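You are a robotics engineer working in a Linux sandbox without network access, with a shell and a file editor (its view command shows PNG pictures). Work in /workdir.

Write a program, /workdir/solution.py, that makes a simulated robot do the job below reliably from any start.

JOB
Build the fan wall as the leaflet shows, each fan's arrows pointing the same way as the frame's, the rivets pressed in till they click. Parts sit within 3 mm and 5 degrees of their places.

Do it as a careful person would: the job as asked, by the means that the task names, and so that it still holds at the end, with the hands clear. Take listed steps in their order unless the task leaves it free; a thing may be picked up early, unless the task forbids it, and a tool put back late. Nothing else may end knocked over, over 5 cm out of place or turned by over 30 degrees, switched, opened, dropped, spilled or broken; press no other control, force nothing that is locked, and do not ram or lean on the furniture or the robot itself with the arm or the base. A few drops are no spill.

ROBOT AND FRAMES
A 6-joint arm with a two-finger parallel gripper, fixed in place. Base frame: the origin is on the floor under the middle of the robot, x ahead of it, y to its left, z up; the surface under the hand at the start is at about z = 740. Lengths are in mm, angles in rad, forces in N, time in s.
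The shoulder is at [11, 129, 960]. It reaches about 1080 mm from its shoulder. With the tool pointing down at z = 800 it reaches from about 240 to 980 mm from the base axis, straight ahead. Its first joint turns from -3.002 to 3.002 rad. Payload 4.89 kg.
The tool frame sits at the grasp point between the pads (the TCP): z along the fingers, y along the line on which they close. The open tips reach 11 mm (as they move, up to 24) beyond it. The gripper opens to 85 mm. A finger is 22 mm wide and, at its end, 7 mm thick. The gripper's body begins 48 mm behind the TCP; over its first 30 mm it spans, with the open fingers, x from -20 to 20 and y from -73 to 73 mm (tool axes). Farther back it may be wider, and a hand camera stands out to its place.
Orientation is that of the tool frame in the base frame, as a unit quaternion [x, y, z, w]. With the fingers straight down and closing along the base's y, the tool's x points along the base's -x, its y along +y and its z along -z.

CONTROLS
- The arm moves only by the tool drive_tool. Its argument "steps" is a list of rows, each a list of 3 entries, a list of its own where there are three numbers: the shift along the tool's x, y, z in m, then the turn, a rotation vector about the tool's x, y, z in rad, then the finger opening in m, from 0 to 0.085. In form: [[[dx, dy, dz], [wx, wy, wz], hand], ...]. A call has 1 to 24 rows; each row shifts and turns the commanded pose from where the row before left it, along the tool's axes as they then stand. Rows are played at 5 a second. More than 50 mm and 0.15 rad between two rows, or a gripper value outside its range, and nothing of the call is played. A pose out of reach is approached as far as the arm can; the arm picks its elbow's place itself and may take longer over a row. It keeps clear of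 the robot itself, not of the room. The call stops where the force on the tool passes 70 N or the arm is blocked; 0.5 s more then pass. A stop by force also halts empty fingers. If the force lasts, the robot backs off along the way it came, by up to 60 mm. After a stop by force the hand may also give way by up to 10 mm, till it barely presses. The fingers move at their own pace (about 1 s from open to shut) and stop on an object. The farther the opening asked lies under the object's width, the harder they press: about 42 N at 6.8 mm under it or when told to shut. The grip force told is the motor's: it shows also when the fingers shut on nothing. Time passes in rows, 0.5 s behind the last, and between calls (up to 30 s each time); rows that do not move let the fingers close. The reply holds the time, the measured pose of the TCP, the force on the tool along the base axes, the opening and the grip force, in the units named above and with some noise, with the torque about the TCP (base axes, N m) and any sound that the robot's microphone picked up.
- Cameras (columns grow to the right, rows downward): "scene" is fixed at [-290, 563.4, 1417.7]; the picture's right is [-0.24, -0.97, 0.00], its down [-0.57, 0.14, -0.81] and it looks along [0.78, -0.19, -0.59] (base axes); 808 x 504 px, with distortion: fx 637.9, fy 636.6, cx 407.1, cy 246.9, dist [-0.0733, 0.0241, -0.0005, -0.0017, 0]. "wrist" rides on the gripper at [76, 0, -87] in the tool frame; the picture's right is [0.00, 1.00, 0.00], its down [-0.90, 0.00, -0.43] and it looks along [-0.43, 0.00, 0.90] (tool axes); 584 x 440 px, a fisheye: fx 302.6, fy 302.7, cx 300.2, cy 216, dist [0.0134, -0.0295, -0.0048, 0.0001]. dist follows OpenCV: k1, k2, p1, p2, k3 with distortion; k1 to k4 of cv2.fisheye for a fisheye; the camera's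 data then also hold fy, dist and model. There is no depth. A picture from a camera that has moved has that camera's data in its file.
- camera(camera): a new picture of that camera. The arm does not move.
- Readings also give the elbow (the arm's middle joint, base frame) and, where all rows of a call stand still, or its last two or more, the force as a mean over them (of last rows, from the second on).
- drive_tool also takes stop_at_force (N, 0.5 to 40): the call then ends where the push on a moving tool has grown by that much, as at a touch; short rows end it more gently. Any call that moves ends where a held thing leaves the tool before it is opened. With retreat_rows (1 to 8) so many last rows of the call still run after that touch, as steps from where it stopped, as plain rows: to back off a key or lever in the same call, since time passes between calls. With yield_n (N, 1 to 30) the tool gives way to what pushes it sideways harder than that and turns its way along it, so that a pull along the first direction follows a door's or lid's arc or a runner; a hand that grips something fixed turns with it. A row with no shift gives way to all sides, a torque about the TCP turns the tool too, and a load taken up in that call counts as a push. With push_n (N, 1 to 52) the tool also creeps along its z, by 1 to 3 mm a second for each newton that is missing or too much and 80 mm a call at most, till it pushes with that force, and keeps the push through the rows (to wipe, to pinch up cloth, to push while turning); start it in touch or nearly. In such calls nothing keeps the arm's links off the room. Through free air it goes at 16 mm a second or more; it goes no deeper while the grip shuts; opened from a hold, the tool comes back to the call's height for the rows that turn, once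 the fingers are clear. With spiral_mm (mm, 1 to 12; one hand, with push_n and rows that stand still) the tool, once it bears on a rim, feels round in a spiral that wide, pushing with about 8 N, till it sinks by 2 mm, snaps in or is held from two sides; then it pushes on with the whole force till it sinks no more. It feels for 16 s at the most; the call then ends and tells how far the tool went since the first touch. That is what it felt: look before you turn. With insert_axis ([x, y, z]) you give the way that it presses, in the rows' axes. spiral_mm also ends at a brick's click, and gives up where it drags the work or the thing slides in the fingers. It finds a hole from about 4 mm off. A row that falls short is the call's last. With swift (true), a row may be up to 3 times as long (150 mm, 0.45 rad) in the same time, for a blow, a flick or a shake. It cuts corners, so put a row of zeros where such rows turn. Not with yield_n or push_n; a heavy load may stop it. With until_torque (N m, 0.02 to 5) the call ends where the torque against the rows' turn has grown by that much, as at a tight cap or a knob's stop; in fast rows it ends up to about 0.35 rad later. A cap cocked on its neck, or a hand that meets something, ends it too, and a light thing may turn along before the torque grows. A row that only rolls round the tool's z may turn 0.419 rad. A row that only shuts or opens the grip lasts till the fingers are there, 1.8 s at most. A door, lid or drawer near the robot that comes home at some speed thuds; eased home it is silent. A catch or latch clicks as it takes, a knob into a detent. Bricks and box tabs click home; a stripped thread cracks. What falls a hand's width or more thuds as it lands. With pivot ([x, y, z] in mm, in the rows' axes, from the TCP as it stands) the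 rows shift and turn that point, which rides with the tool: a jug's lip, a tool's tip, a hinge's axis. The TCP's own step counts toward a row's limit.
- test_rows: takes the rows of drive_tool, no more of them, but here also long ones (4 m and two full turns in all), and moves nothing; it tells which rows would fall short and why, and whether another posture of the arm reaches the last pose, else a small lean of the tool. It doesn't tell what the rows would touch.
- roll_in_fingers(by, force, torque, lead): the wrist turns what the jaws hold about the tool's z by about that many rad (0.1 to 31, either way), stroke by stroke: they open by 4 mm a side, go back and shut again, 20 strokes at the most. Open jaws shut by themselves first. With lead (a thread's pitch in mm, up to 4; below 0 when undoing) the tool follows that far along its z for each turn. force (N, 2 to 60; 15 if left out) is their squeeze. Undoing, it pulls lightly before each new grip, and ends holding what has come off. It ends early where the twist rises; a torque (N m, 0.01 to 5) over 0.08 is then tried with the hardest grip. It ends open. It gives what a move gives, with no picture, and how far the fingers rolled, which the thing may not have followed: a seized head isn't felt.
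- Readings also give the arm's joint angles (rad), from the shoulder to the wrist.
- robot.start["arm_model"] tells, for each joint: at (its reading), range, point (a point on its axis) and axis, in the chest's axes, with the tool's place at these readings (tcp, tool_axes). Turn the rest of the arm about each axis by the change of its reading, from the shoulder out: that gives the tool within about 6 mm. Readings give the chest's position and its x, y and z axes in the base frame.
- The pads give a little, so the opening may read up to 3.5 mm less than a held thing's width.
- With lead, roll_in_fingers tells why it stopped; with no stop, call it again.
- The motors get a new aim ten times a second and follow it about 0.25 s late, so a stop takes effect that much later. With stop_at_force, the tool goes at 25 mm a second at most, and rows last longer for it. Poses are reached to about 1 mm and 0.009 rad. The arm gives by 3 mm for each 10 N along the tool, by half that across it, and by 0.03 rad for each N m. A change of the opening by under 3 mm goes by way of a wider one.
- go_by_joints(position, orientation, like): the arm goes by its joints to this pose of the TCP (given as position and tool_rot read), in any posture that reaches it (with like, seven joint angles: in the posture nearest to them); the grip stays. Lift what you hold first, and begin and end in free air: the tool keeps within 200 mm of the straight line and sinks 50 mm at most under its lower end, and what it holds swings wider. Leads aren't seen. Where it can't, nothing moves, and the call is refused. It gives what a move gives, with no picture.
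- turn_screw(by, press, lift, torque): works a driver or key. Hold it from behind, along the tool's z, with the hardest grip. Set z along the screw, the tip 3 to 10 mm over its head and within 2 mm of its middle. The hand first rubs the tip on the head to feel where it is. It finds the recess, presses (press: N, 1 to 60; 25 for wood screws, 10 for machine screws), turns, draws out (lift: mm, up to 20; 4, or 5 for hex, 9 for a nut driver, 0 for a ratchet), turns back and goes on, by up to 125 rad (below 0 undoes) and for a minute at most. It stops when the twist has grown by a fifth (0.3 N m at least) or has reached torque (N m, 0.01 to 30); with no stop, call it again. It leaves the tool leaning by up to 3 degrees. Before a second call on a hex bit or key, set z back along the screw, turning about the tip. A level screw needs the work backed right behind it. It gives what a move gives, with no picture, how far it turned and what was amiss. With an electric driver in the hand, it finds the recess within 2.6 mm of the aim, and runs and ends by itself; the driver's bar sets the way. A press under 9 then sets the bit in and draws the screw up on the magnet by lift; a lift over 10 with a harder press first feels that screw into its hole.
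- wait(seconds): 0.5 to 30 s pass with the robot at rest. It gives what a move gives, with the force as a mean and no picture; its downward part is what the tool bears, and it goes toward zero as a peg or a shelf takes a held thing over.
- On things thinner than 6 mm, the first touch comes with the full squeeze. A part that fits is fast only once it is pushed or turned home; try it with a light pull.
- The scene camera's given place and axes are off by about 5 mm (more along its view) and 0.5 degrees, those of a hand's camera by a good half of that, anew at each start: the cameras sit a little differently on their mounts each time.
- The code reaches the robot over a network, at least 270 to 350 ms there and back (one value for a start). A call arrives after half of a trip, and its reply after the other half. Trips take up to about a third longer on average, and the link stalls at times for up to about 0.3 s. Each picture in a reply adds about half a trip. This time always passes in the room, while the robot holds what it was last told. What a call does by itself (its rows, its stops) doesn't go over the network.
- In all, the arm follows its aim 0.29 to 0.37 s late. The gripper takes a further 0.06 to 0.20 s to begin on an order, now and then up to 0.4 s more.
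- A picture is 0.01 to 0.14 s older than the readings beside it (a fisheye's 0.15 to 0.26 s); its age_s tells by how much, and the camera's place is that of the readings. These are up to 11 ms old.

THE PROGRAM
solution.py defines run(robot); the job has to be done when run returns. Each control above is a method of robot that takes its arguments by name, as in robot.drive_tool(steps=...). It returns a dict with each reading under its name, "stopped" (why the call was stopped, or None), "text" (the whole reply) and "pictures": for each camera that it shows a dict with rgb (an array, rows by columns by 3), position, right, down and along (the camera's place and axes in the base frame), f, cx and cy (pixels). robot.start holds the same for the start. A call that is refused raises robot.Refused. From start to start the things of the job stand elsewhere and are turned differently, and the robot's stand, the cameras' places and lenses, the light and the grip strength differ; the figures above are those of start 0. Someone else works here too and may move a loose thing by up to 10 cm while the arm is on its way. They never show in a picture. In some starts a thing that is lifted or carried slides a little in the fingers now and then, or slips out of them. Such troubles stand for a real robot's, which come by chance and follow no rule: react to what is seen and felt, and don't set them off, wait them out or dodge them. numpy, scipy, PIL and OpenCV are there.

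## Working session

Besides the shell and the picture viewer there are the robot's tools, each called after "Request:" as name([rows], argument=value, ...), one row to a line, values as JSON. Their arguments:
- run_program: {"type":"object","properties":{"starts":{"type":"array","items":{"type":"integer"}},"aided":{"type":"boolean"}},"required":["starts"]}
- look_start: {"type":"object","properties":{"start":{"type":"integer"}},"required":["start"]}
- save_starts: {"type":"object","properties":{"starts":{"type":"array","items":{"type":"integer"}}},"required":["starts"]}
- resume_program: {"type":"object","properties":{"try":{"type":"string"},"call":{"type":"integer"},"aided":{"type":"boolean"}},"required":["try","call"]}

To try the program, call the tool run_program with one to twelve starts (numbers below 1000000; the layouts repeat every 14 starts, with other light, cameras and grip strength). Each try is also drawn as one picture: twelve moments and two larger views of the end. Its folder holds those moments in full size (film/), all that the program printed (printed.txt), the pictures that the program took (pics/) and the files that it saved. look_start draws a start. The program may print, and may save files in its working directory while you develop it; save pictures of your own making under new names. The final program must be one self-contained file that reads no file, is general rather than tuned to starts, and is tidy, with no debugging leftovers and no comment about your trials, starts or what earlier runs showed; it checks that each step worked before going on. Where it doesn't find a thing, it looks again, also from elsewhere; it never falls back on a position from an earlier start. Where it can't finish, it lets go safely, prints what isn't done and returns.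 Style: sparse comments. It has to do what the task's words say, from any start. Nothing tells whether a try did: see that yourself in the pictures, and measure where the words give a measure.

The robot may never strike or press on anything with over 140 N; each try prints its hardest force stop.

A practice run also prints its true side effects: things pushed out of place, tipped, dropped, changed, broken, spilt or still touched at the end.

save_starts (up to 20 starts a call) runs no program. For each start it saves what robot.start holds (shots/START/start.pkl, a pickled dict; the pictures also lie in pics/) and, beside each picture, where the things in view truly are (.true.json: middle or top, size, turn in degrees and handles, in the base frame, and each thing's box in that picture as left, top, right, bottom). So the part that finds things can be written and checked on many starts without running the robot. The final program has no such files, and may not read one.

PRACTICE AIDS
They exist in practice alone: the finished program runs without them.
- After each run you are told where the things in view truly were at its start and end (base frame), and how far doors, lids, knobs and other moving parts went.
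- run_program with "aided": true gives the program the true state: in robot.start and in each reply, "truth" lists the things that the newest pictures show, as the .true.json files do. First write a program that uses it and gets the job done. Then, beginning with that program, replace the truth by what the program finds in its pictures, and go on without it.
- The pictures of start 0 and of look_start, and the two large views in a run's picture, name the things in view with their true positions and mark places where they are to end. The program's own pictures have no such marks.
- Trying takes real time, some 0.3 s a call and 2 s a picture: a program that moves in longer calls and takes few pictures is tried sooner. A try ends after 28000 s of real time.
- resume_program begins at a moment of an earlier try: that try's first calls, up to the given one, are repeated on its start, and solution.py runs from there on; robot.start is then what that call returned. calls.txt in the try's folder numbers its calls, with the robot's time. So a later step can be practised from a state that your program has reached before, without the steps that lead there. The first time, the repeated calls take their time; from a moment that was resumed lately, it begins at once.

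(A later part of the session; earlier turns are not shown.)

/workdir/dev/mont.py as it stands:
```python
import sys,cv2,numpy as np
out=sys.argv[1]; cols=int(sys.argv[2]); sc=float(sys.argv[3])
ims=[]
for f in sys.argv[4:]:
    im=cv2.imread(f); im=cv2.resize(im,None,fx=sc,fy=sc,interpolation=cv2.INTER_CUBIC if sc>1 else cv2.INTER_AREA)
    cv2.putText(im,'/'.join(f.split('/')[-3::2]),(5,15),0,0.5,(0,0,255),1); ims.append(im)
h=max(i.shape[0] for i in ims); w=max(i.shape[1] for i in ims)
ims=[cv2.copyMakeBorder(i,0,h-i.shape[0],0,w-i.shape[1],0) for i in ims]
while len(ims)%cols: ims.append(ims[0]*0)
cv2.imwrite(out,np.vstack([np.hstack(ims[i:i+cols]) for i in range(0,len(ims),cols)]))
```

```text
truly, at the end (base frame, mm): fan frame middle [501.0, 522.0, 787.0], turned -28.0 degrees; bay fan middle [383.0, 750.0, 780.0], turned 132.0 degrees; finger guard middle [869.0, 278.0, 794.0], turned -21.0 degrees; bay fan middle [227.0, 622.0, 780.0], turned 156.0 degrees; finger guard middle [886.0, 320.0, 794.0], turned -21.0 degrees; bay fan middle [302.0, 706.0, 780.0], turned 68.0 degrees; finger guard middle [902.0, 362.0, 794.0], turned -21.0 degrees; top rail middle [410.0, 391.0, 758.0], turned -39.0 degrees; push rivet middle [922.0, 164.0, 748.0], turned 151.0 degrees; push rivet middle [767.0, 23.0, 748.0], turned 50.0 degrees; push rivet middle [653.0, 277.0, 748.0], turned 157.0 degrees; push rivet middle [621.0, 113.0, 748.0], turned 126.0 degrees; guard rack middle [886.0, 320.0, 749.0], turned -21.0 degrees; rivet holder middle [697.0, 131.0, 753.0], turned -45.0 degrees
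   3.9 over     [ 793.     9.5 1139.3] err [-2.1 -3.1 -0.1] [ 2. -0. -1.] F [ 0.1  0.2 -0.7] [0.05, -0.01, -0.02] w 85.3 0.0 
   7.0 over     [ 741.6  277.1 1140.5] err [-0.2  1.9  1.1] [-3. -3. -1.] F [-0.2  0.   0.6] [0.01, -0.02, 0.0] w 85.3 0.1 
  10.1 over     [ 598.7  501.6 1138.6] err [ 0.9  0.3 -0.8] [ 1. -4. -3.] F [-0.6  0.   0.2] [-0.02, 0.01, -0.03] w 85.3 0.1 
  13.2 over     [ 380.8  659.3 1140.2] err [-1.7 -1.4  0.8] [-1. -0.  1.] F [ 0.  -0.2  0.1] [-0.01, -0.03, 0.01] w 85.3 0.0 
  16.2 over     [ 123.1  731.2 1137.9] err [-1.2 -1.2 -1.5] [-2. -3.  2.] F [ 0.4  0.2 -0.6] [0.0, 0.0, -0.02] w 85.3 0.0 
  20.4 over     [497.  524.5 961.9] err [-0.2  0.5  1.6] [-2. -1. -0.] F [-0.4  0.4 -0.6] [0.02, 0.0, -0.01] w 85.3 0.0 
  24.9 over     [488.8 498.3 948.9] err [0.7 0.5 0.6] [-1.  1.  4.] F [-0.7  0.9 -0.4] [0.01, -0.02, 0.04] w 85.3 0.1 
  30.0 over     [448.2 551.8 918.2] err [0.3 1.6 0.9] [-3. -1. -2.] F [ 0.5  0.1 -0.6] [-0.01, 0.03, -0.01] w 85.3 0.0 
  40.8 over     [514.5 545.6 948.3] err [ 0.6 -0.6  0. ] [-1. -2.  3.] F [-0.1 -0.5 -0.7] [0.0, -0.01, 0.02] w 85.3 0.1 
  50.4 over     [382.5 750.3 881.6] err [-0.5  0.3  1.6] [-1.  3. -1.] F [-0.1 -1.   0.2] [-0.04, -0.06, 0.02] w 60.4 0.1 
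  53.8 over     [225.  622.7 879.6] err [-2.   0.7 -0.4] [-2. -2.  2.] F [-0.2  0.3  0.7] [0.03, 0.0, 0.02] w 60.4 0.1 
  58.3 over     [302.7 706.  878.6] err [ 0.7  0.  -1.4] [-2.  3.  5.] F [0.4 0.2 1.1] [-0.06, -0.02, 0.02] w 60.4 0.1 
  63.4 over     [410.1 391.7 889.7] err [ 0.1  0.7 -0.3] [ 3. -3.  4.] F [0.1 0.6 0.2] [0.03, -0.01, -0.03] w 40.2 0.1 
  68.3 over     [921.8 164.7 885.7] err [-0.2  0.7  0.7] [ 4. -4.  2.] F [-1.   1.  -0.2] [0.0, 0.02, -0.01] w 30.1 0.1

start 19: the program crashed; ended at 30 s after 16 calls; force stops 0; side effects: none; picture: runs/009_start19/film.png
truly, at the start (base frame, mm): fan frame middle [510.0, 683.0, 787.0], turned -36.0 degrees; bay fan middle [172.0, 882.0, 780.0], turned 179.0 degrees; finger guard middle [735.0, 328.0, 794.0], turned -36.0 degrees; bay fan middle [153.0, 740.0, 780.0], turned -180.0 degrees; finger guard middle [761.0, 364.0, 794.0], turned -36.0 degrees; bay fan middle [367.0, 915.0, 780.0], turned -60.0 degrees; finger guard middle [787.0, 401.0, 794.0], turned -36.0 degrees; top rail middle [378.0, 541.0, 758.0], turned -47.0 degrees; push rivet middle [505.0, 511.0, 748.0], turned 44.0 degrees; push rivet middle [602.0, 443.0, 748.0], turned -2.0 degrees; push rivet middle [689.0, 471.0, 748.0], turned 5.0 degrees; push rivet middle [552.0, 326.0, 748.0], turned 95.0 degrees; rivet holder middle [661.0, 308.0, 753.0], turned -45.0 degrees
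truly, at the end (base frame, mm): fan frame middle [510.0, 683.0, 787.0], turned -36.0 degrees; bay fan middle [172.0, 882.0, 780.0], turned 179.0 degrees; finger guard middle [735.0, 328.0, 794.0], turned -36.0 degrees; bay fan middle [153.0, 740.0, 780.0], turned -180.0 degrees; finger guard middle [761.0, 364.0, 794.0], turned -36.0 degrees; bay fan middle [367.0, 915.0, 780.0], turned -60.0 degrees; finger guard middle [787.0, 401.0, 794.0], turned -36.0 degrees; top rail middle [378.0, 541.0, 758.0], turned -47.0 degrees; push rivet middle [505.0, 511.0, 748.0], turned 44.0 degrees; push rivet middle [602.0, 443.0, 748.0], turned -2.0 degrees; push rivet middle [689.0, 471.0, 748.0], turned 5.0 degrees; push rivet middle [552.0, 326.0, 748.0], turned 95.0 degrees; leaflet middle [743.0, 787.0, 873.0], turned -38.0 degrees
   3.7 over     [ 790.6   98.2 1140. ] err [ 2.2 -1.5  0.6] [ 1.  5. -1.] F [-0.9 -1.3  0.7] [0.02, 0.02, 0.0] w 85.2 0.0 
   6.7 over     [ 702.2  352.9 1140.1] err [-2.1 -1.2  0.7] [-1. -2. -2.] F [-0.1 -0.5 -0.6] [-0.01, 0.01, 0.0] w 85.2 0.0 
   9.7 over     [ 533.4  559.5 1141.6] err [-1.2 -2.   2.2] [-3.  3.  1.] F [ 0.5 -0.2  1. ] [-0.02, 0.0, 0.03] w 85.2 0.0 
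  12.8 over     [ 303.3  693.7 1138.6] err [ 1.5 -0.6 -0.8] [ 2. -4.  3.] F [ 0.   0.  -0.5] [0.0, -0.01, -0.01] w 85.2 0.0 
  15.8 over     [  39.2  736.7 1137.5] err [ 2.2  1.9 -1.9] [-0. -3. -0.] F [-0.2  0.1  0.6] [0.0, 0.02, -0.01] w 85.2 0.0 
  20.0 over     [505.2 685.1 960.5] err [-1.3 -0.5  0.2] [-2.  1. -0.] F [0.  0.9 0.2] [0.0, 0.02, 0.03] w 85.2 0.2 
  24.5 over     [492.7 660.3 949.7] err [-1.2 -0.5  1.4] [-3. -2.  2.] F [ 0.4 -0.4  0.2] [0.0, -0.02, -0.01] w 85.2 0.0 
  29.5 over     [460.8 716.6 917.8] err [-0.5 -1.8  0.5] [-5.  1.  3.] F [0.5 0.  0.9] [-0.04, 0.02, 0.02] w 85.2 0.1 
Traceback (most recent call last):
  File "solution.py", line 91, in run
    a.over(p, R, 980); snap('cal')
    ~~~~~~^^^^^^^^^^^
  File "solution.py", line 59, in over
    return s.play(s.line(s.cp, s.cR, a, s.cR) + s.line(a, s.cR, b, R) + s.line(b, R, p, R), tag='over')
                                                ~~~~~~^^^^^^^^^^^^^^^
  File "solution.py", line 50, in line
    (l0, y0), (l1, y1) = split(p0, R0), split(p, R)
                                        ~~~~~^^^^^^
  File "solution.py", line 26, in split
    g = q[0] - q[5]
        ~^^^
TypeError: 'NoneType' object is not subscriptable

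start 20: the program ran to its end; ended at 65 s after 31 calls; force stops 0; side effects: none; picture: runs/009_start20/film.png
truly, at the start (base frame, mm): fan frame middle [546.0, 500.0, 787.0], turned 135.0 degrees; bay fan middle [255.0, 509.0, 780.0], turned 74.0 degrees; finger guard middle [701.0, 243.0, 794.0], turned -51.0 degrees; bay fan middle [295.0, 676.0, 780.0], turned 120.0 degrees; finger guard middle [736.0, 271.0, 794.0], turned -51.0 degrees; bay fan middle [349.0, 814.0, 780.0], turned -52.0 degrees; finger guard middle [771.0, 300.0, 794.0], turned -51.0 degrees; top rail middle [452.0, 364.0, 758.0], turned -52.0 degrees; push rivet middle [604.0, 123.0, 748.0], turned -176.0 degrees; push rivet middle [915.0, 288.0, 748.0], turned -125.0 degrees; push rivet middle [874.0, 264.0, 748.0], turned 10.0 degrees; push rivet middle [560.0, 187.0, 748.0], turned 46.0 degrees; rivet holder middle [661.0, 166.0, 753.0], turned -45.0 degrees
truly, at the end (base frame, mm): fan frame middle [546.0, 500.0, 787.0], turned 135.0 degrees; bay fan middle [255.0, 509.0, 780.0], turned 74.0 degrees; finger guard middle [701.0, 243.0, 794.0], turned -51.0 degrees; bay fan middle [295.0, 676.0, 780.0], turned 120.0 degrees; finger guard middle [736.0, 271.0, 794.0], turned -51.0 degrees; bay fan middle [349.0, 814.0, 780.0], turned -52.0 degrees; finger guard middle [771.0, 300.0, 794.0], turned -51.0 degrees; top rail middle [452.0, 364.0, 758.0], turned -52.0 degrees; push rivet middle [604.0, 123.0, 748.0], turned -176.0 degrees; push rivet middle [915.0, 288.0, 748.0], turned -125.0 degrees; push rivet middle [874.0, 264.0, 748.0], turned 10.0 degrees; push rivet middle [560.0, 187.0, 748.0], turned 46.0 degrees; guard rack middle [736.0, 271.0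, 749.0], turned -51.0 degrees; rivet holder middle [661.0, 166.0, 753.0], turned -45.0 degrees; leaflet middle [706.0, 708.0, 873.0], turned -53.0 degrees
   3.8 over     [ 794.2  -38.1 1139.4] err [ 0.   0.5 -0. ] [ 4. -1.  4.] F [-0.6 -0.2  0.1] [-0.03, 0.01, -0.01] w 85.4 0.2 
   6.9 over     [ 759.1  226.6 1139.1] err [-0.2 -0.5 -0.3] [ 1. -4.  3.] F [-0.5  0.1 -0.8] [0.03, -0.02, 0.0] w 85.4 0.0 
  10.0 over     [ 631.3  461.6 1139.3] err [-0.2 -1.  -0.1] [-4. -1. -2.] F [-0.2 -0.3  0.6] [0.02, -0.01, 0.02] w 85.4 0.0 
  13.2 over     [ 425.9  635.6 1139.1] err [-1.8 -1.  -0.3] [-2.  1.  1.] F [-1.2  0.9  0.5] [-0.02, 0.01, -0.04] w 85.4 0.0 
  16.3 over     [ 174.7  724.8 1139.7] err [-0.5 -1.3  0.3] [-3. -1. -2.] F [ 0.2  0.2 -0.2] [0.01, 0.05, 0.0] w 85.4 0.0 
  22.0 over     [549.  495.4 960.5] err [-0.1 -1.5  0.2] [ 2. -1. -0.] F [-0.4 -0.5  0.5] [-0.02, 0.03, 0.0] w 85.4 0.1 
  25.8 over     [570.6 510.8 948.8] err [-0.3 -0.8  0.5] [ 0. -2. -0.] F [ 0.2 -0.4  0.2] [-0.03, 0.01, 0.0] w 85.4 0.0 
  35.8 over     [588.2 456.1 917.4] err [-0.3 -1.4  0.1] [0. 2. 6.] F [ 0.4 -0.3 -0.2] [-0.02, -0.02, 0.04] w 85.4 0.0 
  40.9 over     [526.  480.1 949.3] err [-0.6 -0.5  1. ] [-0. -1. -0.] F [ 0.1  0.6 -1. ] [0.02, -0.02, -0.01] w 85.4 0.0 
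  44.3 over     [254.5 508.1 880.6] err [-0.5 -0.9  0.6] [ 1. -2. -0.] F [ 0.4  0.  -0.7] [0.0, 0.02, -0.03] w 60.3 0.0 
  47.8 over     [293.9 674.3 880. ] err [-1.1 -1.7  0. ] [-3.  2.  3.] F [-0.4  0.   0.5] [-0.04, -0.01, -0.01] w 60.3 0.1 
  50.8 over     [348.6 813.1 881.3] err [-0.4 -0.9  1.3] [-1. -2.  5.] F [-0.5 -0.7  0.6] [0.02, -0.01, 0.0] w 60.3 0.0 
  55.4 over     [451.8 362.5 890.8] err [-0.2 -1.5  0.8] [-1. -2.  5.] F [0.2 0.3 0.8] [-0.03, 0.0, 0.02] w 40.3 0.1 
  60.6 over     [604.3 123.  885.5] err [0.3 0.  0.5] [0. 0. 4.] F [ 0.1 -0.2 -0.4] [0.03, 0.0, 0.01] w 29.8 0.1 
  64.5 over     [736.2 270.7 894.8] err [ 0.2 -0.3 -0.2] [4. 3. 8.] F [-0.1  0.   0.3] [-0.04, -0.02, 0.04] w 24.9 0.1

start 21: the program ran to its end; ended at 62 s after 28 calls; force stops 0; side effects: none; picture: runs/009_start21/film.png
truly, at the start (base frame, mm): fan frame middle [452.0, 577.0, 787.0], turned -45.0 degrees; bay fan middle [178.0, 735.0, 780.0], turned 149.0 degrees; finger guard middle [674.0, 352.0, 794.0], turned -42.0 degrees; bay fan middle [283.0, 759.0, 780.0], turned -153.0 degrees; finger guard middle [705.0, 385.0, 794.0], turned -42.0 degrees; bay fan middle [301.0, 864.0, 780.0], turned 131.0 degrees; finger guard middle [735.0, 418.0, 794.0], turned -42.0 degrees; top rail middle [266.0, 499.0, 758.0], turned -43.0 degrees; push rivet middle [506.0, 228.0, 748.0], turned 73.0 degrees; push rivet middle [559.0, 356.0, 748.0], turned 136.0 degrees; push rivet middle [782.0, 261.0, 748.0], turned 128.0 degrees; push rivet middle [618.0, 420.0, 748.0], turned 150.0 degrees
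truly, at the end (base frame, mm): fan frame middle [452.0, 577.0, 787.0], turned -45.0 degrees; bay fan middle [178.0, 735.0, 780.0], turned 149.0 degrees; finger guard middle [674.0, 352.0, 794.0], turned -42.0 degrees; bay fan middle [283.0, 759.0, 780.0], turned -153.0 degrees; finger guard middle [705.0, 385.0, 794.0], turned -42.0 degrees; bay fan middle [301.0, 864.0, 780.0], turned 131.0 degrees; finger guard middle [735.0, 418.0, 794.0], turned -42.0 degrees; top rail middle [266.0, 499.0, 758.0], turned -43.0 degrees; push rivet middle [506.0, 228.0, 748.0], turned 73.0 degrees; push rivet middle [559.0, 356.0, 748.0], turned 136.0 degrees; push rivet middle [782.0, 261.0, 748.0], turned 128.0 degrees; push rivet middle [618.0, 420.0, 748.0], turned 150.0 degrees; guard rack middle [705.0, 385.0, 749.0], turned -42.0 degrees; rivet holder middle [590.0, 237.0, 753.0], turned -45.0 degrees; leaflet middle [685.0, 720.0, 873.0], turned -32.0 degrees
   4.4 over     [ 787.6   88.6 1140.1] err [-2.2 -0.8  0.7] [-3. -1. -2.] F [-0.7 -0.3 -0.2] [0.01, -0.01, 0.03] w 85.2 0.1 
   7.7 over     [ 710.   344.3 1140.1] err [ 0.8 -0.7  0.7] [-2. -2. -2.] F [-0.7  0.1  0.4] [-0.01, -0.02, 0.02] w 85.2 0.1 
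  11.1 over     [ 545.2  554.4 1140.5] err [ 2.7 -0.3  1.1] [-2.  4.  1.] F [-0.2  0.8  0.2] [-0.02, -0.01, 0.07] w 85.2 0.2 
  14.4 over     [ 312.3  691.3 1136.9] err [ 0.6  0.5 -2.5] [ 2. -2.  3.] F [-0.1  0.5  0.1] [-0.05, -0.03, 0.01] w 85.2 0.0 
  17.6 over     [  48.   737.4 1141.7] err [0.6 2.3 2.3] [-1. -1.  0.] F [-0.2  0.  -1.1] [0.0, 0.02, 0.01] w 85.2 0.1 
  21.9 over     [450.  580.1 960.1] err [ 1.1  0.  -0.2] [-4.  2. -2.] F [ 0.3 -0.2 -0.4] [-0.03, -0.03, -0.02] w 85.2 0.0 
  26.5 over     [431.7 555.3 948.3] err [-0.9 -2.3  0. ] [-4. -3.  1.] F [-0.2  0.4 -0.1] [0.02, -0.02, 0.0] w 85.2 0.1 
  31.7 over     [409.8 618.7 916. ] err [ 0.3 -0.8 -1.3] [-0. -3. -5.] F [ 0.1 -0.4 -0.6] [0.02, -0.01, 0.02] w 85.2 0.0 
  36.6 over     [475.7 589.8 950. ] err [-1.2  1.2  1.7] [1. 2. 2.] F [-0.7  0.3 -0.2] [-0.01, 0.0, 0.01] w 85.2 0.0 
  40.8 over     [180.8 734.3 879.9] err [ 2.8 -0.7 -0.1] [-1. -2. -2.] F [ 0.2 -0.4  0. ] [0.02, -0.02, -0.02] w 60.5 0.0 
  46.5 over     [284.9 759.5 880.5] err [1.9 0.5 0.5] [-1.  4. -1.] F [-0.2  0.9 -1.1] [0.03, 0.01, -0.03] w 60.5 0.1 
  51.7 over     [266.9 494.5 889.5] err [ 0.9 -4.5 -0.5] [ 1.  2. -1.] F [-0.2  0.2 -0.4] [-0.03, 0.0, 0.0] w 40.4 0.1 
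  57.0 over     [505.4 227.9 885.3] err [-0.6 -0.1  0.3] [-1.  4. -0.] F [-0.2 -0.8  0.2] [0.01, 0.01, 0.01] w 29.9 0.1 
  61.2 over     [704.7 383.1 895.3] err [-0.3 -1.9  0.3] [1. 2. 1.] F [-0.3 -0.4  0.5] [0.0, -0.02, -0.01] w 24.5 0.1

start 22: the program ran to its end; ended at 59 s after 30 calls; force stops 0; side effects: none; picture: runs/009_start22/film.png
truly, at the start (base frame, mm): fan frame middle [419.0, 499.0, 787.0], turned -49.0 degrees; bay fan middle [212.0, 683.0, 780.0], turned -29.0 degrees; finger guard middle [683.0, 214.0, 794.0], turned -9.0 degrees; bay fan middle [276.0, 741.0, 780.0], turned -33.0 degrees; finger guard middle [690.0, 258.0, 794.0], turned -9.0 degrees; bay fan middle [332.0, 830.0, 780.0], turned -108.0 degrees; finger guard middle [698.0, 303.0, 794.0], turned -9.0 degrees; top rail middle [325.0, 405.0, 758.0], turned 143.0 degrees; push rivet middle [552.0, 306.0, 748.0], turned -19.0 degrees; push rivet middle [633.0, 373.0, 748.0], turned -64.0 degrees; push rivet middle [466.0, 198.0, 748.0], turned 41.0 degrees; push rivet middle [502.0, 152.0, 748.0], turned 31.0 degrees; rivet holder middle [590.0, 166.0, 753.0], turned -45.0 degrees; guard rack middle [690.0, 258.0, 749.0], turned -9.0 degrees
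truly, at the end (base frame, mm): fan frame middle [419.0, 499.0, 787.0], turned -49.0 degrees; bay fan middle [212.0, 683.0, 780.0], turned -29.0 degrees; finger guard middle [683.0, 214.0, 794.0], turned -9.0 degrees; bay fan middle [276.0, 741.0, 780.0], turned -33.0 degrees; finger guard middle [690.0, 258.0, 794.0], turned -9.0 degrees; bay fan middle [332.0, 830.0, 780.0], turned -108.0 degrees; finger guard middle [698.0, 303.0, 794.0], turned -9.0 degrees; top rail middle [325.0, 405.0, 758.0], turned 143.0 degrees; push rivet middle [552.0, 306.0, 748.0], turned -19.0 degrees; push rivet middle [633.0, 373.0, 748.0], turned -64.0 degrees; push rivet middle [466.0, 198.0, 748.0], turned 41.0 degrees; push rivet middle [502.0, 152.0, 748.0], turned 31.0 degrees; guard rack middle [690.0, 258.0, 749.0], turned -9.0 degrees; rivet holder middle [590.0, 166.0, 753.0], turned -45.0 degrees; leaflet middle [647.0, 609.0, 873.0], turned -48.0 degrees
   3.7 over     [ 792.4   68.6 1138.5] err [ 0.5 -1.1 -0.9] [ 2. -1. -2.] F [ 0.4 -0.4  0.9] [0.01, 0.01, -0.01] w 84.9 0.0 
   6.8 over     [ 720.   326.8 1139. ] err [ 1.7 -0.6 -0.4] [1. 1. 0.] F [ 0.8 -0.3  0.6] [-0.01, 0.0, -0.01] w 84.9 0.0 
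  10.1 over     [ 558.   540.7 1139.9] err [ 0.8 -0.9  0.5] [-3.  2. -4.] F [ 0.8 -0.4  0.7] [-0.02, 0.01, -0.02] w 84.9 0.0 
  13.2 over     [ 331.3  684.  1139.9] err [1.2 0.2 0.5] [-2.  3. -2.] F [ 0.1 -0.4 -0.3] [0.01, 0.01, -0.01] w 84.9 0.2 
  16.3 over     [  66.4  735.1 1138. ] err [-0.8 -0.1 -1.4] [-2. -1.  1.] F [ 0.1 -1.3 -0.3] [0.01, 0.0, -0.01] w 84.9 0.1 
  20.3 over     [416.8 502.6 959.7] err [ 0.7  0.3 -0.6] [ 1. -3. -2.] F [ 0.9  0.9 -0.2] [-0.03, 0.04, 0.01] w 84.9 0.1 
  24.8 over     [400.2 481.4 948.5] err [1.9 0.4 0.2] [-4.  2.  2.] F [ 0.1  0.4 -1. ] [0.0, 0.03, 0.01] w 84.9 0.0 
  29.9 over     [381.  544.8 917.9] err [1.5 0.4 0.6] [-0.  4. -3.] F [-0.6  0.3  0.3] [-0.04, 0.0, -0.04] w 84.9 0.1 
  34.8 over     [445.5 509.  948.2] err [ 0.9  0.2 -0.1] [-1.  0. -4.] F [ 1.1 -0.8 -0.3] [0.02, 0.0, 0.04] w 84.9 0.0 
  38.5 over     [212.8 681.8 879. ] err [ 0.8 -1.2 -1. ] [-3. -3. -3.] F [-0.1  0.2  0.9] [0.0, 0.0, 0.0] w 60.6 0.1 
  41.3 over     [277.5 741.3 880.4] err [1.5 0.3 0.4] [-1.  4. -2.] F [-0.3  0.2  0.1] [-0.01, -0.01, -0.02] w 60.6 0.1 
  45.6 over     [333.6 829.5 879.5] err [ 1.6 -0.5 -0.5] [-2.  3.  0.] F [-0.8  0.  -1.1] [0.0, 0.03, -0.02] w 60.6 0.1 
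  49.9 over     [326.5 405.4 890.4] err [1.5 0.4 0.4] [0. 0. 3.] F [-0.4  0.6 -0.6] [-0.01, 0.03, -0.02] w 40.5 0.0 
  55.1 over     [552.6 305.4 884.5] err [ 0.6 -0.6 -0.5] [-3. -3. -3.] F [ 1.1  0.9 -0.8] [-0.02, 0.01, 0.01] w 30.4 0.0 
  58.6 over     [690.7 255.7 894.6] err [ 0.7 -2.3 -0.4] [ 2.  4. -1.] F [0.3 0.2 0.3] [0.01, -0.01, -0.01] w 25.4 0.0

start 24: the program ran to its end; ended at 66 s after 31 calls; force stops 0; side effects: none; picture: runs/009_start24/film.png
truly, at the start (base frame, mm): fan frame middle [545.0, 483.0, 787.0], turned 119.0 degrees; bay fan middle [276.0, 794.0, 780.0], turned 50.0 degrees; finger guard middle [714.0, 196.0, 794.0], turned -52.0 degrees; bay fan middle [292.0, 490.0, 780.0], turned 34.0 degrees; finger guard middle [750.0, 224.0, 794.0], turned -52.0 degrees; bay fan middle [243.0, 656.0, 780.0], turned -75.0 degrees; finger guard middle [786.0, 251.0, 794.0], turned -52.0 degrees; top rail middle [460.0, 344.0, 758.0], turned -37.0 degrees; push rivet middle [625.0, 149.0, 748.0], turned 49.0 degrees; push rivet middle [798.0, 419.0, 748.0], turned 49.0 degrees; push rivet middle [804.0, 148.0, 748.0], turned -66.0 degrees; push rivet middle [897.0, 64.0, 748.0], turned 89.0 degrees; rivet holder middle [697.0, 131.0, 753.0], turned -45.0 degrees; guard rack middle [750.0, 224.0, 749.0], turned -52.0 degrees
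truly, at the end (base frame, mm): fan frame middle [545.0, 483.0, 787.0], turned 119.0 degrees; bay fan middle [276.0, 794.0, 780.0], turned 50.0 degrees; finger guard middle [714.0, 196.0, 794.0], turned -52.0 degrees; bay fan middle [292.0, 490.0, 780.0], turned 34.0 degrees; finger guard middle [750.0, 224.0, 794.0], turned -52.0 degrees; bay fan middle [243.0, 656.0, 780.0], turned -75.0 degrees; finger guard middle [786.0, 251.0, 794.0], turned -52.0 degrees; top rail middle [460.0, 344.0, 758.0], turned -37.0 degrees; push rivet middle [625.0, 149.0, 748.0], turned 49.0 degrees; push rivet middle [798.0, 419.0, 748.0], turned 49.0 degrees; push rivet middle [804.0, 148.0, 748.0], turned -66.0 degrees; push rivet middle [897.0, 64.0, 748.0], turned 89.0 degrees; guard rack middle [750.0, 224.0, 749.0], turned -52.0 degrees; rivet holder middle [697.0, 131.0, 753.0], turned -45.0 degrees; leaflet middle [839.0, 590.0, 873.0], turned -51.0 degrees
   3.7 over     [ 794.2  -50.3 1140.5] err [0.7 0.3 1.1] [-2.  0. -4.] F [0.1 0.1 0.2] [0.01, 0.01, 0.0] w 85.0 0.2 
   6.7 over     [ 761.7  217.9 1138.1] err [-1.2  2.2 -1.3] [-3. -2. -3.] F [ 1.   0.2 -0.7] [-0.02, -0.02, -0.03] w 85.0 0.1 
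   9.8 over     [ 637.1  454.  1138.6] err [-1.8  0.8 -0.8] [-5.  1.  2.] F [ 0.7 -0.8 -0.6] [-0.01, -0.01, 0.03] w 85.0 0.2 
  13.0 over     [ 439.5  629.2 1137.1] err [ 1.5 -1.4 -2.3] [-3.  1.  1.] F [-0.1 -0.2 -0.4] [-0.01, -0.01, -0.03] w 85.0 0.1 
  16.0 over     [ 189.9  728.4 1136.8] err [ 2.9  4.2 -2.6] [-6. -0. -2.] F [0.2 0.  0.4] [0.0, 0.0, -0.02] w 85.0 0.0 
  21.2 over     [549.  478.5 958.9] err [ 1.9 -0.7 -1.4] [-2.  1. -1.] F [ 0.4 -0.6 -0.6] [-0.02, 0.05, 0.0] w 85.0 0.2 
  25.0 over     [571. 486. 948.] err [-1.1 -1.3 -0.3] [-3.  4. -3.] F [-0.3  0.7 -0.9] [0.02, 0.0, 0.01] w 85.0 0.2 
  34.9 over     [574.1 428.7 917. ] err [-0.1 -1.7 -0.3] [-1. -2. -1.] F [-0.2 -0.7 -0.9] [0.01, 0.0, -0.04] w 85.0 0.1 
  39.9 over     [519.6 470.4 950.5] err [-1.4  0.7  2.2] [ 3. -1.  2.] F [-0.2  0.   0.6] [0.01, -0.01, -0.01] w 85.0 0.1 
  43.9 over     [274.8 794.3 878.8] err [-1.2  0.3 -1.2] [ 1. -2. -4.] F [0.  0.1 0.4] [-0.03, 0.0, -0.01] w 60.4 0.1 
  47.5 over     [292.8 487.2 879. ] err [ 0.8 -2.8 -1. ] [-1.  2. -1.] F [ 0.7 -0.2  0.2] [0.02, 0.0, 0.01] w 60.4 0.0 
  51.5 over     [242.3 657.1 880.7] err [-0.7  1.1  0.7] [-2. -3. -1.] F [ 0.3 -0.2 -0.1] [-0.01, 0.01, 0.0] w 60.4 0.0 
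  57.3 over     [460.7 344.4 890.9] err [0.7 0.4 0.9] [3. 1. 0.] F [ 0.7  1.  -0.8] [-0.02, -0.01, 0.01] w 40.3 0.1 
  60.9 over     [627.6 148.6 884.4] err [ 2.6 -0.4 -0.6] [-4.  1.  1.] F [ 0.3 -1.1  0.3] [0.01, 0.01, 0.0] w 30.7 0.1 
  64.9 over     [748.7 222.2 895.4] err [-1.3 -1.8  0.4] [-3.  4.  1.] F [ 0.   0.4 -0.6] [0.03, 0.01, 0.0] w 25.2 0.0

start 25: the program crashed; ended at 26 s after 14 calls; force stops 0; side effects: none; picture: runs/009_start25/film.png
truly, at the start (base frame, mm): fan frame middle [601.0, 695.0, 787.0], turned -38.0 degrees; bay fan middle [320.0, 859.0, 780.0], turned -63.0 degrees; finger guard middle [753.0, 422.0, 794.0], turned -52.0 degrees; bay fan middle [444.0, 887.0, 780.0], turned 170.0 degrees; finger guard middle [788.0, 450.0, 794.0], turned -52.0 degrees; bay fan middle [268.0, 746.0, 780.0], turned -154.0 degrees; finger guard middle [823.0, 478.0, 794.0], turned -52.0 degrees; top rail middle [496.0, 532.0, 758.0], turned -50.0 degrees; push rivet middle [930.0, 595.0, 748.0], turned -133.0 degrees; push rivet middle [760.0, 539.0, 748.0], turned -43.0 degrees; push rivet middle [673.0, 249.0, 748.0], turned -178.0 degrees; push rivet middle [859.0, 356.0, 748.0], turned 44.0 degrees
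truly, at the end (base frame, mm): fan frame middle [601.0, 695.0, 787.0], turned -38.0 degrees; bay fan middle [320.0, 859.0, 780.0], turned -63.0 degrees; finger guard middle [753.0, 422.0, 794.0], turned -52.0 degrees; bay fan middle [444.0, 887.0, 780.0], turned 170.0 degrees; finger guard middle [788.0, 450.0, 794.0], turned -52.0 degrees; bay fan middle [268.0, 746.0, 780.0], turned -154.0 degrees; finger guard middle [823.0, 478.0, 794.0], turned -52.0 degrees; top rail middle [496.0, 532.0, 758.0], turned -50.0 degrees; push rivet middle [930.0, 595.0, 748.0], turned -133.0 degrees; push rivet middle [760.0, 539.0, 748.0], turned -43.0 degrees; push rivet middle [673.0, 249.0, 748.0], turned -178.0 degrees; push rivet middle [859.0, 356.0, 748.0], turned 44.0 degrees; leaflet middle [734.0, 915.0, 873.0], turned -57.0 degrees; guard rack middle [788.0, 450.0, 749.0], turned -52.0 degrees; rivet holder middle [697.0, 343.0, 753.0], turned -45.0 degrees
   4.7 over     [ 793.4   42.1 1139.7] err [-0.6  0.1  0.3] [-2. -2. -3.] F [ 0.5  0.5 -0.7] [0.02, -0.01, -0.01] w 85.2 0.1 
   7.7 over     [ 729.7  302.3 1140.6] err [-0.5  0.   1.2] [-2. -4. -3.] F [ 0.4 -0.9  0.2] [0.02, 0.0, 0.03] w 85.2 0.1 
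  10.8 over     [ 577.2  521.6 1138.2] err [-0.1 -0.8 -1.2] [-2. -4. -0.] F [ 0.1  0.7 -0.1] [0.01, -0.01, 0.02] w 85.2 0.1 
  13.8 over     [ 355.4  673.  1139.7] err [-0.4 -0.1  0.3] [ 0. -0.  1.] F [-0.3  0.6  0.2] [0.0, -0.01, 0.01] w 85.2 0.0 
  17.0 over     [  94.   733.3 1139.2] err [-0.9 -1.1 -0.2] [-1. -3.  3.] F [-0.6 -0.9 -0.9] [0.02, -0.01, 0.01] w 85.2 0.1 
  21.2 over     [597.4 697.5 960.1] err [-0.2 -0.2 -0.2] [-2.  1. -1.] F [-0.1 -0.3  0. ] [-0.01, 0.0, -0.01] w 85.2 0.1 
  25.8 over     [583.8 674.2 948.9] err [-0.3  0.8  0.6] [-3.  1. -2.] F [ 1.1  0.7 -0.7] [0.02, -0.02, 0.0] w 85.2 0.1 
Traceback (most recent call last):
  File "solution.py", line 91, in run
    a.over(p, R, 980); snap('cal')
    ~~~~~~^^^^^^^^^^^
  File "solution.py", line 59, in over
    return s.play(s.line(s.cp, s.cR, a, s.cR) + s.line(a, s.cR, b, R) + s.line(b, R, p, R), tag='over')
                                                ~~~~~~^^^^^^^^^^^^^^^
  File "solution.py", line 50, in line
    (l0, y0), (l1, y1) = split(p0, R0), split(p, R)
                                        ~~~~~^^^^^^
  File "solution.py", line 26, in split
    g = q[0] - q[5]
        ~^^^
TypeError: 'NoneType' object is not subscriptable

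start 26: the program ran to its end; ended at 58 s after 28 calls; force stops 0; side effects: none; picture: runs/009_start26/film.png
truly, at the start (base frame, mm): fan frame middle [508.0, 585.0, 787.0], turned -41.0 degrees; bay fan middle [272.0, 531.0, 780.0], turned 121.0 degrees; finger guard middle [782.0, 278.0, 794.0], turned -40.0 degrees; bay fan middle [403.0, 891.0, 780.0], turned 73.0 degrees; finger guard middle [811.0, 313.0, 794.0], turned -40.0 degrees; bay fan middle [175.0, 768.0, 780.0], turned -17.0 degrees; finger guard middle [840.0, 347.0, 794.0], turned -40.0 degrees; top rail middle [468.0, 362.0, 758.0], turned -50.0 degrees; push rivet middle [390.0, 547.0, 748.0], turned -107.0 degrees; push rivet middle [759.0, 222.0, 748.0], turned 161.0 degrees; push rivet middle [967.0, 398.0, 748.0], turned 171.0 degrees; push rivet middle [563.0, 390.0, 748.0], turned 50.0 degrees; rivet holder middle [696.0, 202.0, 753.0], turned -45.0 degrees
truly, at the end (base frame, mm): fan frame middle [508.0, 585.0, 787.0], turned -41.0 degrees; bay fan middle [272.0, 531.0, 780.0], turned 121.0 degrees; finger guard middle [782.0, 278.0, 794.0], turned -40.0 degrees; bay fan middle [403.0, 891.0, 780.0], turned 73.0 degrees; finger guard middle [811.0, 313.0, 794.0], turned -40.0 degrees; bay fan middle [175.0, 768.0, 780.0], turned -17.0 degrees; finger guard middle [840.0, 347.0, 794.0], turned -40.0 degrees; top rail middle [468.0, 362.0, 758.0], turned -50.0 degrees; push rivet middle [390.0, 547.0, 748.0], turned -107.0 degrees; push rivet middle [759.0, 222.0, 748.0], turned 161.0 degrees; push rivet middle [967.0, 398.0, 748.0], turned 171.0 degrees; push rivet middle [563.0, 390.0, 748.0], turned 50.0 degrees; guard rack middle [811.0, 313.0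, 749.0], turned -40.0 degrees; rivet holder middle [696.0, 202.0, 753.0], turned -45.0 degrees
   3.8 over     [ 794.    47.6 1139.3] err [ 0.3 -0.2 -0.1] [5. 1. 2.] F [-0.3 -0.2  0.8] [0.01, 0.03, 0.03] w 85.3 0.1 
   7.0 over     [ 727.5  308.2 1139.4] err [-0.3  0.6 -0. ] [ 1.  1. -1.] F [-0.5  0.1  0.4] [0.0, -0.01, -0.01] w 85.3 0.0 
  10.2 over     [ 573.9  526.9 1139.3] err [ 0.7  0.4 -0.1] [ 2. -3. -2.] F [ 0.4 -0.6 -0.1] [0.0, -0.02, -0.01] w 85.3 0.1 
  13.3 over     [ 349.1  674.9 1138.8] err [-1.4 -0.5 -0.6] [-0. -4. -3.] F [-0.1 -0.1 -0.4] [0.0, 0.0, 0.02] w 85.3 0.0 
  16.4 over     [  89.2  733.5 1139.3] err [ 0.1 -1.1 -0.1] [-3. -3. -2.] F [-1.1  0.1 -0.8] [-0.01, -0.04, -0.01] w 85.3 0.0 
  20.7 over     [506.3 588.7 960.1] err [ 1.6  0.8 -0.2] [-4. -0. -2.] F [ 0.6 -1.   0.4] [-0.01, -0.03, 0.0] w 85.3 0.0 
  25.4 over     [491.5 564.6 949.1] err [1.5 0.3 0.8] [ 2. -1.  2.] F [0.6 0.3 0.3] [0.02, 0.0, 0.02] w 85.3 0.2 
  30.5 over     [463.4 623.8 917.1] err [ 0.8 -0.7 -0.2] [-0. -1. -2.] F [ 0.2  0.7 -1.1] [-0.01, -0.01, 0.0] w 85.3 0.1 
  35.5 over     [532.6 597.1 947.9] err [ 0.6 -1.2 -0.4] [-5.  2.  3.] F [-0.6  0.2  0.1] [0.01, 0.0, 0.01] w 85.3 0.0 
  40.2 over     [272.  530.9 880.6] err [ 0.  -0.1  0.6] [ 0.  0. -1.] F [-0.4 -0.2  0.1] [0.0, -0.01, -0.01] w 60.3 0.1 
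  43.8 over     [175.5 768.2 879.7] err [ 0.5  0.2 -0.3] [-2.  0. -4.] F [-0.6  0.1  0.2] [0.01, 0.04, 0.0] w 60.3 0.1 
  48.6 over     [468.5 362.2 890.9] err [0.5 0.2 0.9] [-2.  1. -3.] F [ 0.3 -0.1  0.6] [-0.02, 0.01, -0.03] w 40.5 0.1 
  52.8 over     [390.9 547.6 885.6] err [0.9 0.6 0.6] [ 2.  1. -1.] F [-0.3  0.8  0.6] [0.01, 0.01, -0.03] w 29.9 0.0 
  57.8 over     [811.7 312.4 896.3] err [ 0.7 -0.6  1.3] [ 1.  2. -2.] F [-0.2 -0.2  0.8] [0.05, 0.02, -0.01] w 25.4 0.0

start 27: the program ran to its end; ended at 70 s after 31 calls; force stops 0; side effects: none; picture: runs/009_start27/film.png
truly, at the start (base frame, mm): fan frame middle [498.0, 526.0, 787.0], turned 149.0 degrees; bay fan middle [208.0, 832.0, 780.0], turned 96.0 degrees; finger guard middle [719.0, 312.0, 794.0], turned -22.0 degrees; bay fan middle [128.0, 631.0, 780.0], turned 139.0 degrees; finger guard middle [736.0, 354.0, 794.0], turned -22.0 degrees; bay fan middle [228.0, 679.0, 780.0], turned -161.0 degrees; finger guard middle [753.0, 395.0, 794.0], turned -22.0 degrees; top rail middle [340.0, 462.0, 758.0], turned -38.0 degrees; push rivet middle [311.0, 388.0, 748.0], turned -131.0 degrees; push rivet middle [581.0, 167.0, 748.0], turned -76.0 degrees; push rivet middle [516.0, 324.0, 748.0], turned 81.0 degrees; push rivet middle [475.0, 272.0, 748.0], turned 156.0 degrees
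truly, at the end (base frame, mm): fan frame middle [498.0, 526.0, 787.0], turned 149.0 degrees; bay fan middle [208.0, 832.0, 780.0], turned 96.0 degrees; finger guard middle [719.0, 312.0, 794.0], turned -22.0 degrees; bay fan middle [128.0, 631.0, 780.0], turned 139.0 degrees; finger guard middle [736.0, 354.0, 794.0], turned -22.0 degrees; bay fan middle [228.0, 679.0, 780.0], turned -161.0 degrees; finger guard middle [753.0, 395.0, 794.0], turned -22.0 degrees; top rail middle [340.0, 462.0, 758.0], turned -38.0 degrees; push rivet middle [311.0, 388.0, 748.0], turned -131.0 degrees; push rivet middle [581.0, 167.0, 748.0], turned -76.0 degrees; push rivet middle [516.0, 324.0, 748.0], turned 81.0 degrees; push rivet middle [475.0, 272.0, 748.0], turned 156.0 degrees; guard rack middle [736.0, 354.0, 749.0], turned -22.0 degrees; rivet holder middle [626.0, 202.0, 753.0], turned -45.0 degrees; leaflet middle [732.0, 690.0, 873.0], turned -50.0 degrees
   4.2 over     [ 792.5   18.6 1139.6] err [-2.5  0.8  0.2] [ 1. -4. -1.] F [-0.2 -0.1  0.1] [0.02, -0.02, 0.02] w 85.2 0.0 
   7.5 over     [ 740.9  280.8 1141.3] err [1.1 0.7 1.9] [-1.  1.  2.] F [0.5 0.3 0.4] [0.0, 0.03, -0.04] w 85.2 0.1 
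  10.6 over     [ 592.3  502.1 1141. ] err [-2.  -3.   1.6] [-4. -4.  1.] F [-0.7 -0.2  0. ] [-0.03, 0.0, 0.01] w 85.2 0.1 
  13.6 over     [ 376.   668.1 1143.3] err [-1.8  5.1  3.9] [-2.  0.  6.] F [-0.5 -0.2  0. ] [-0.03, 0.01, 0.0] w 85.2 0.1 
  16.8 over     [ 117.9  733.9 1142.4] err [-1.2  1.1  3. ] [-3.  1.  3.] F [0.  0.4 0.9] [0.04, 0.01, 0.02] w 85.2 0.1 
  22.6 over     [503.3 523.5 961.1] err [ 1.6 -0.3  0.8] [2. 1. 1.] F [ 0.6  0.4 -0.3] [-0.03, -0.01, 0.01] w 85.2 0.0 
  32.4 over     [512.3 552.1 948.1] err [ 0.2  2.6 -0.2] [1. 3. 5.] F [-0.2  1.1 -0.5] [0.02, -0.01, -0.02] w 85.2 0.0 
  37.5 over     [550.  496.1 916.9] err [ 0.4  1.1 -0.4] [-3.  6.  5.] F [0.2 0.6 0.2] [0.0, -0.05, -0.02] w 85.2 0.1 
  42.5 over     [484.6 500.2 949.8] err [ 0.7 -2.3  1.5] [-2.  3.  1.] F [-0.5  0.2 -0.2] [-0.02, -0.02, -0.03] w 85.2 0.0 
  46.5 over     [208.9 828.7 883.7] err [ 0.9 -3.3  3.7] [3. 0. 1.] F [ 0.  -0.7  0.7] [0.0, 0.01, 0.0] w 60.4 0.1 
  50.0 over     [128.  632.  880.7] err [0.  1.  0.7] [-5.  4.  2.] F [0.4 0.1 0. ] [0.03, -0.03, 0.03] w 60.4 0.0 
  55.2 over     [229.  677.8 878.9] err [ 1.  -1.2 -1.1] [-1.  4.  2.] F [-0.6  0.1  0.8] [-0.01, 0.02, -0.04] w 60.4 0.1 
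  60.6 over     [340.  462.7 888.6] err [ 0.   0.7 -1.4] [2. 6. 3.] F [ 0.4  0.1 -0.8] [-0.02, 0.01, -0.01] w 40.4 0.0 
  65.0 over     [312.  388.1 883.9] err [ 1.   0.1 -1.1] [2. 1. 2.] F [-0.5 -1.2  0.3] [0.02, -0.01, -0.02] w 30.6 0.1 
  69.3 over     [735.7 356.8 895.2] err [-0.3  2.8  0.2] [-4.  1. -3.] F [ 0.4 -0.2 -0.6] [0.07, -0.02, 0.01] w 25.3 0.0
```

```bash
cd /workdir; ls runs/009_start24 runs/009_start24/pics | tr '\n' ' '; python3 dev/mont.py v/a.png 4 0.8 runs/009_start24/pics/*wrist.png
```

```text
runs/009_start24: calls.txt film film.png log.json pics printed.txt solution.py  runs/009_start24/pics: 000_scene.json 000_scene.png 000_wrist.json 000_wrist.png 002_wrist.json 002_wrist.png 005_wrist.json 005_wrist.png 007_wrist.json 007_wrist.png 010_wrist.json 010_wrist.png 012_wrist.json 012_wrist.png 015_wrist.json 015_wrist.png 017_wrist.json 017_wrist.png 021_wrist.json 021_wrist.png 024_wrist.json 024_wrist.png 026_wrist.json 026_wrist.png 029_wrist.json 029_wrist.png 031_wrist.json 031_wrist.png 034_wrist.json 034_wrist.png 036_wrist.json 036_wrist.png 039_wrist.json 039_wrist.png 
```

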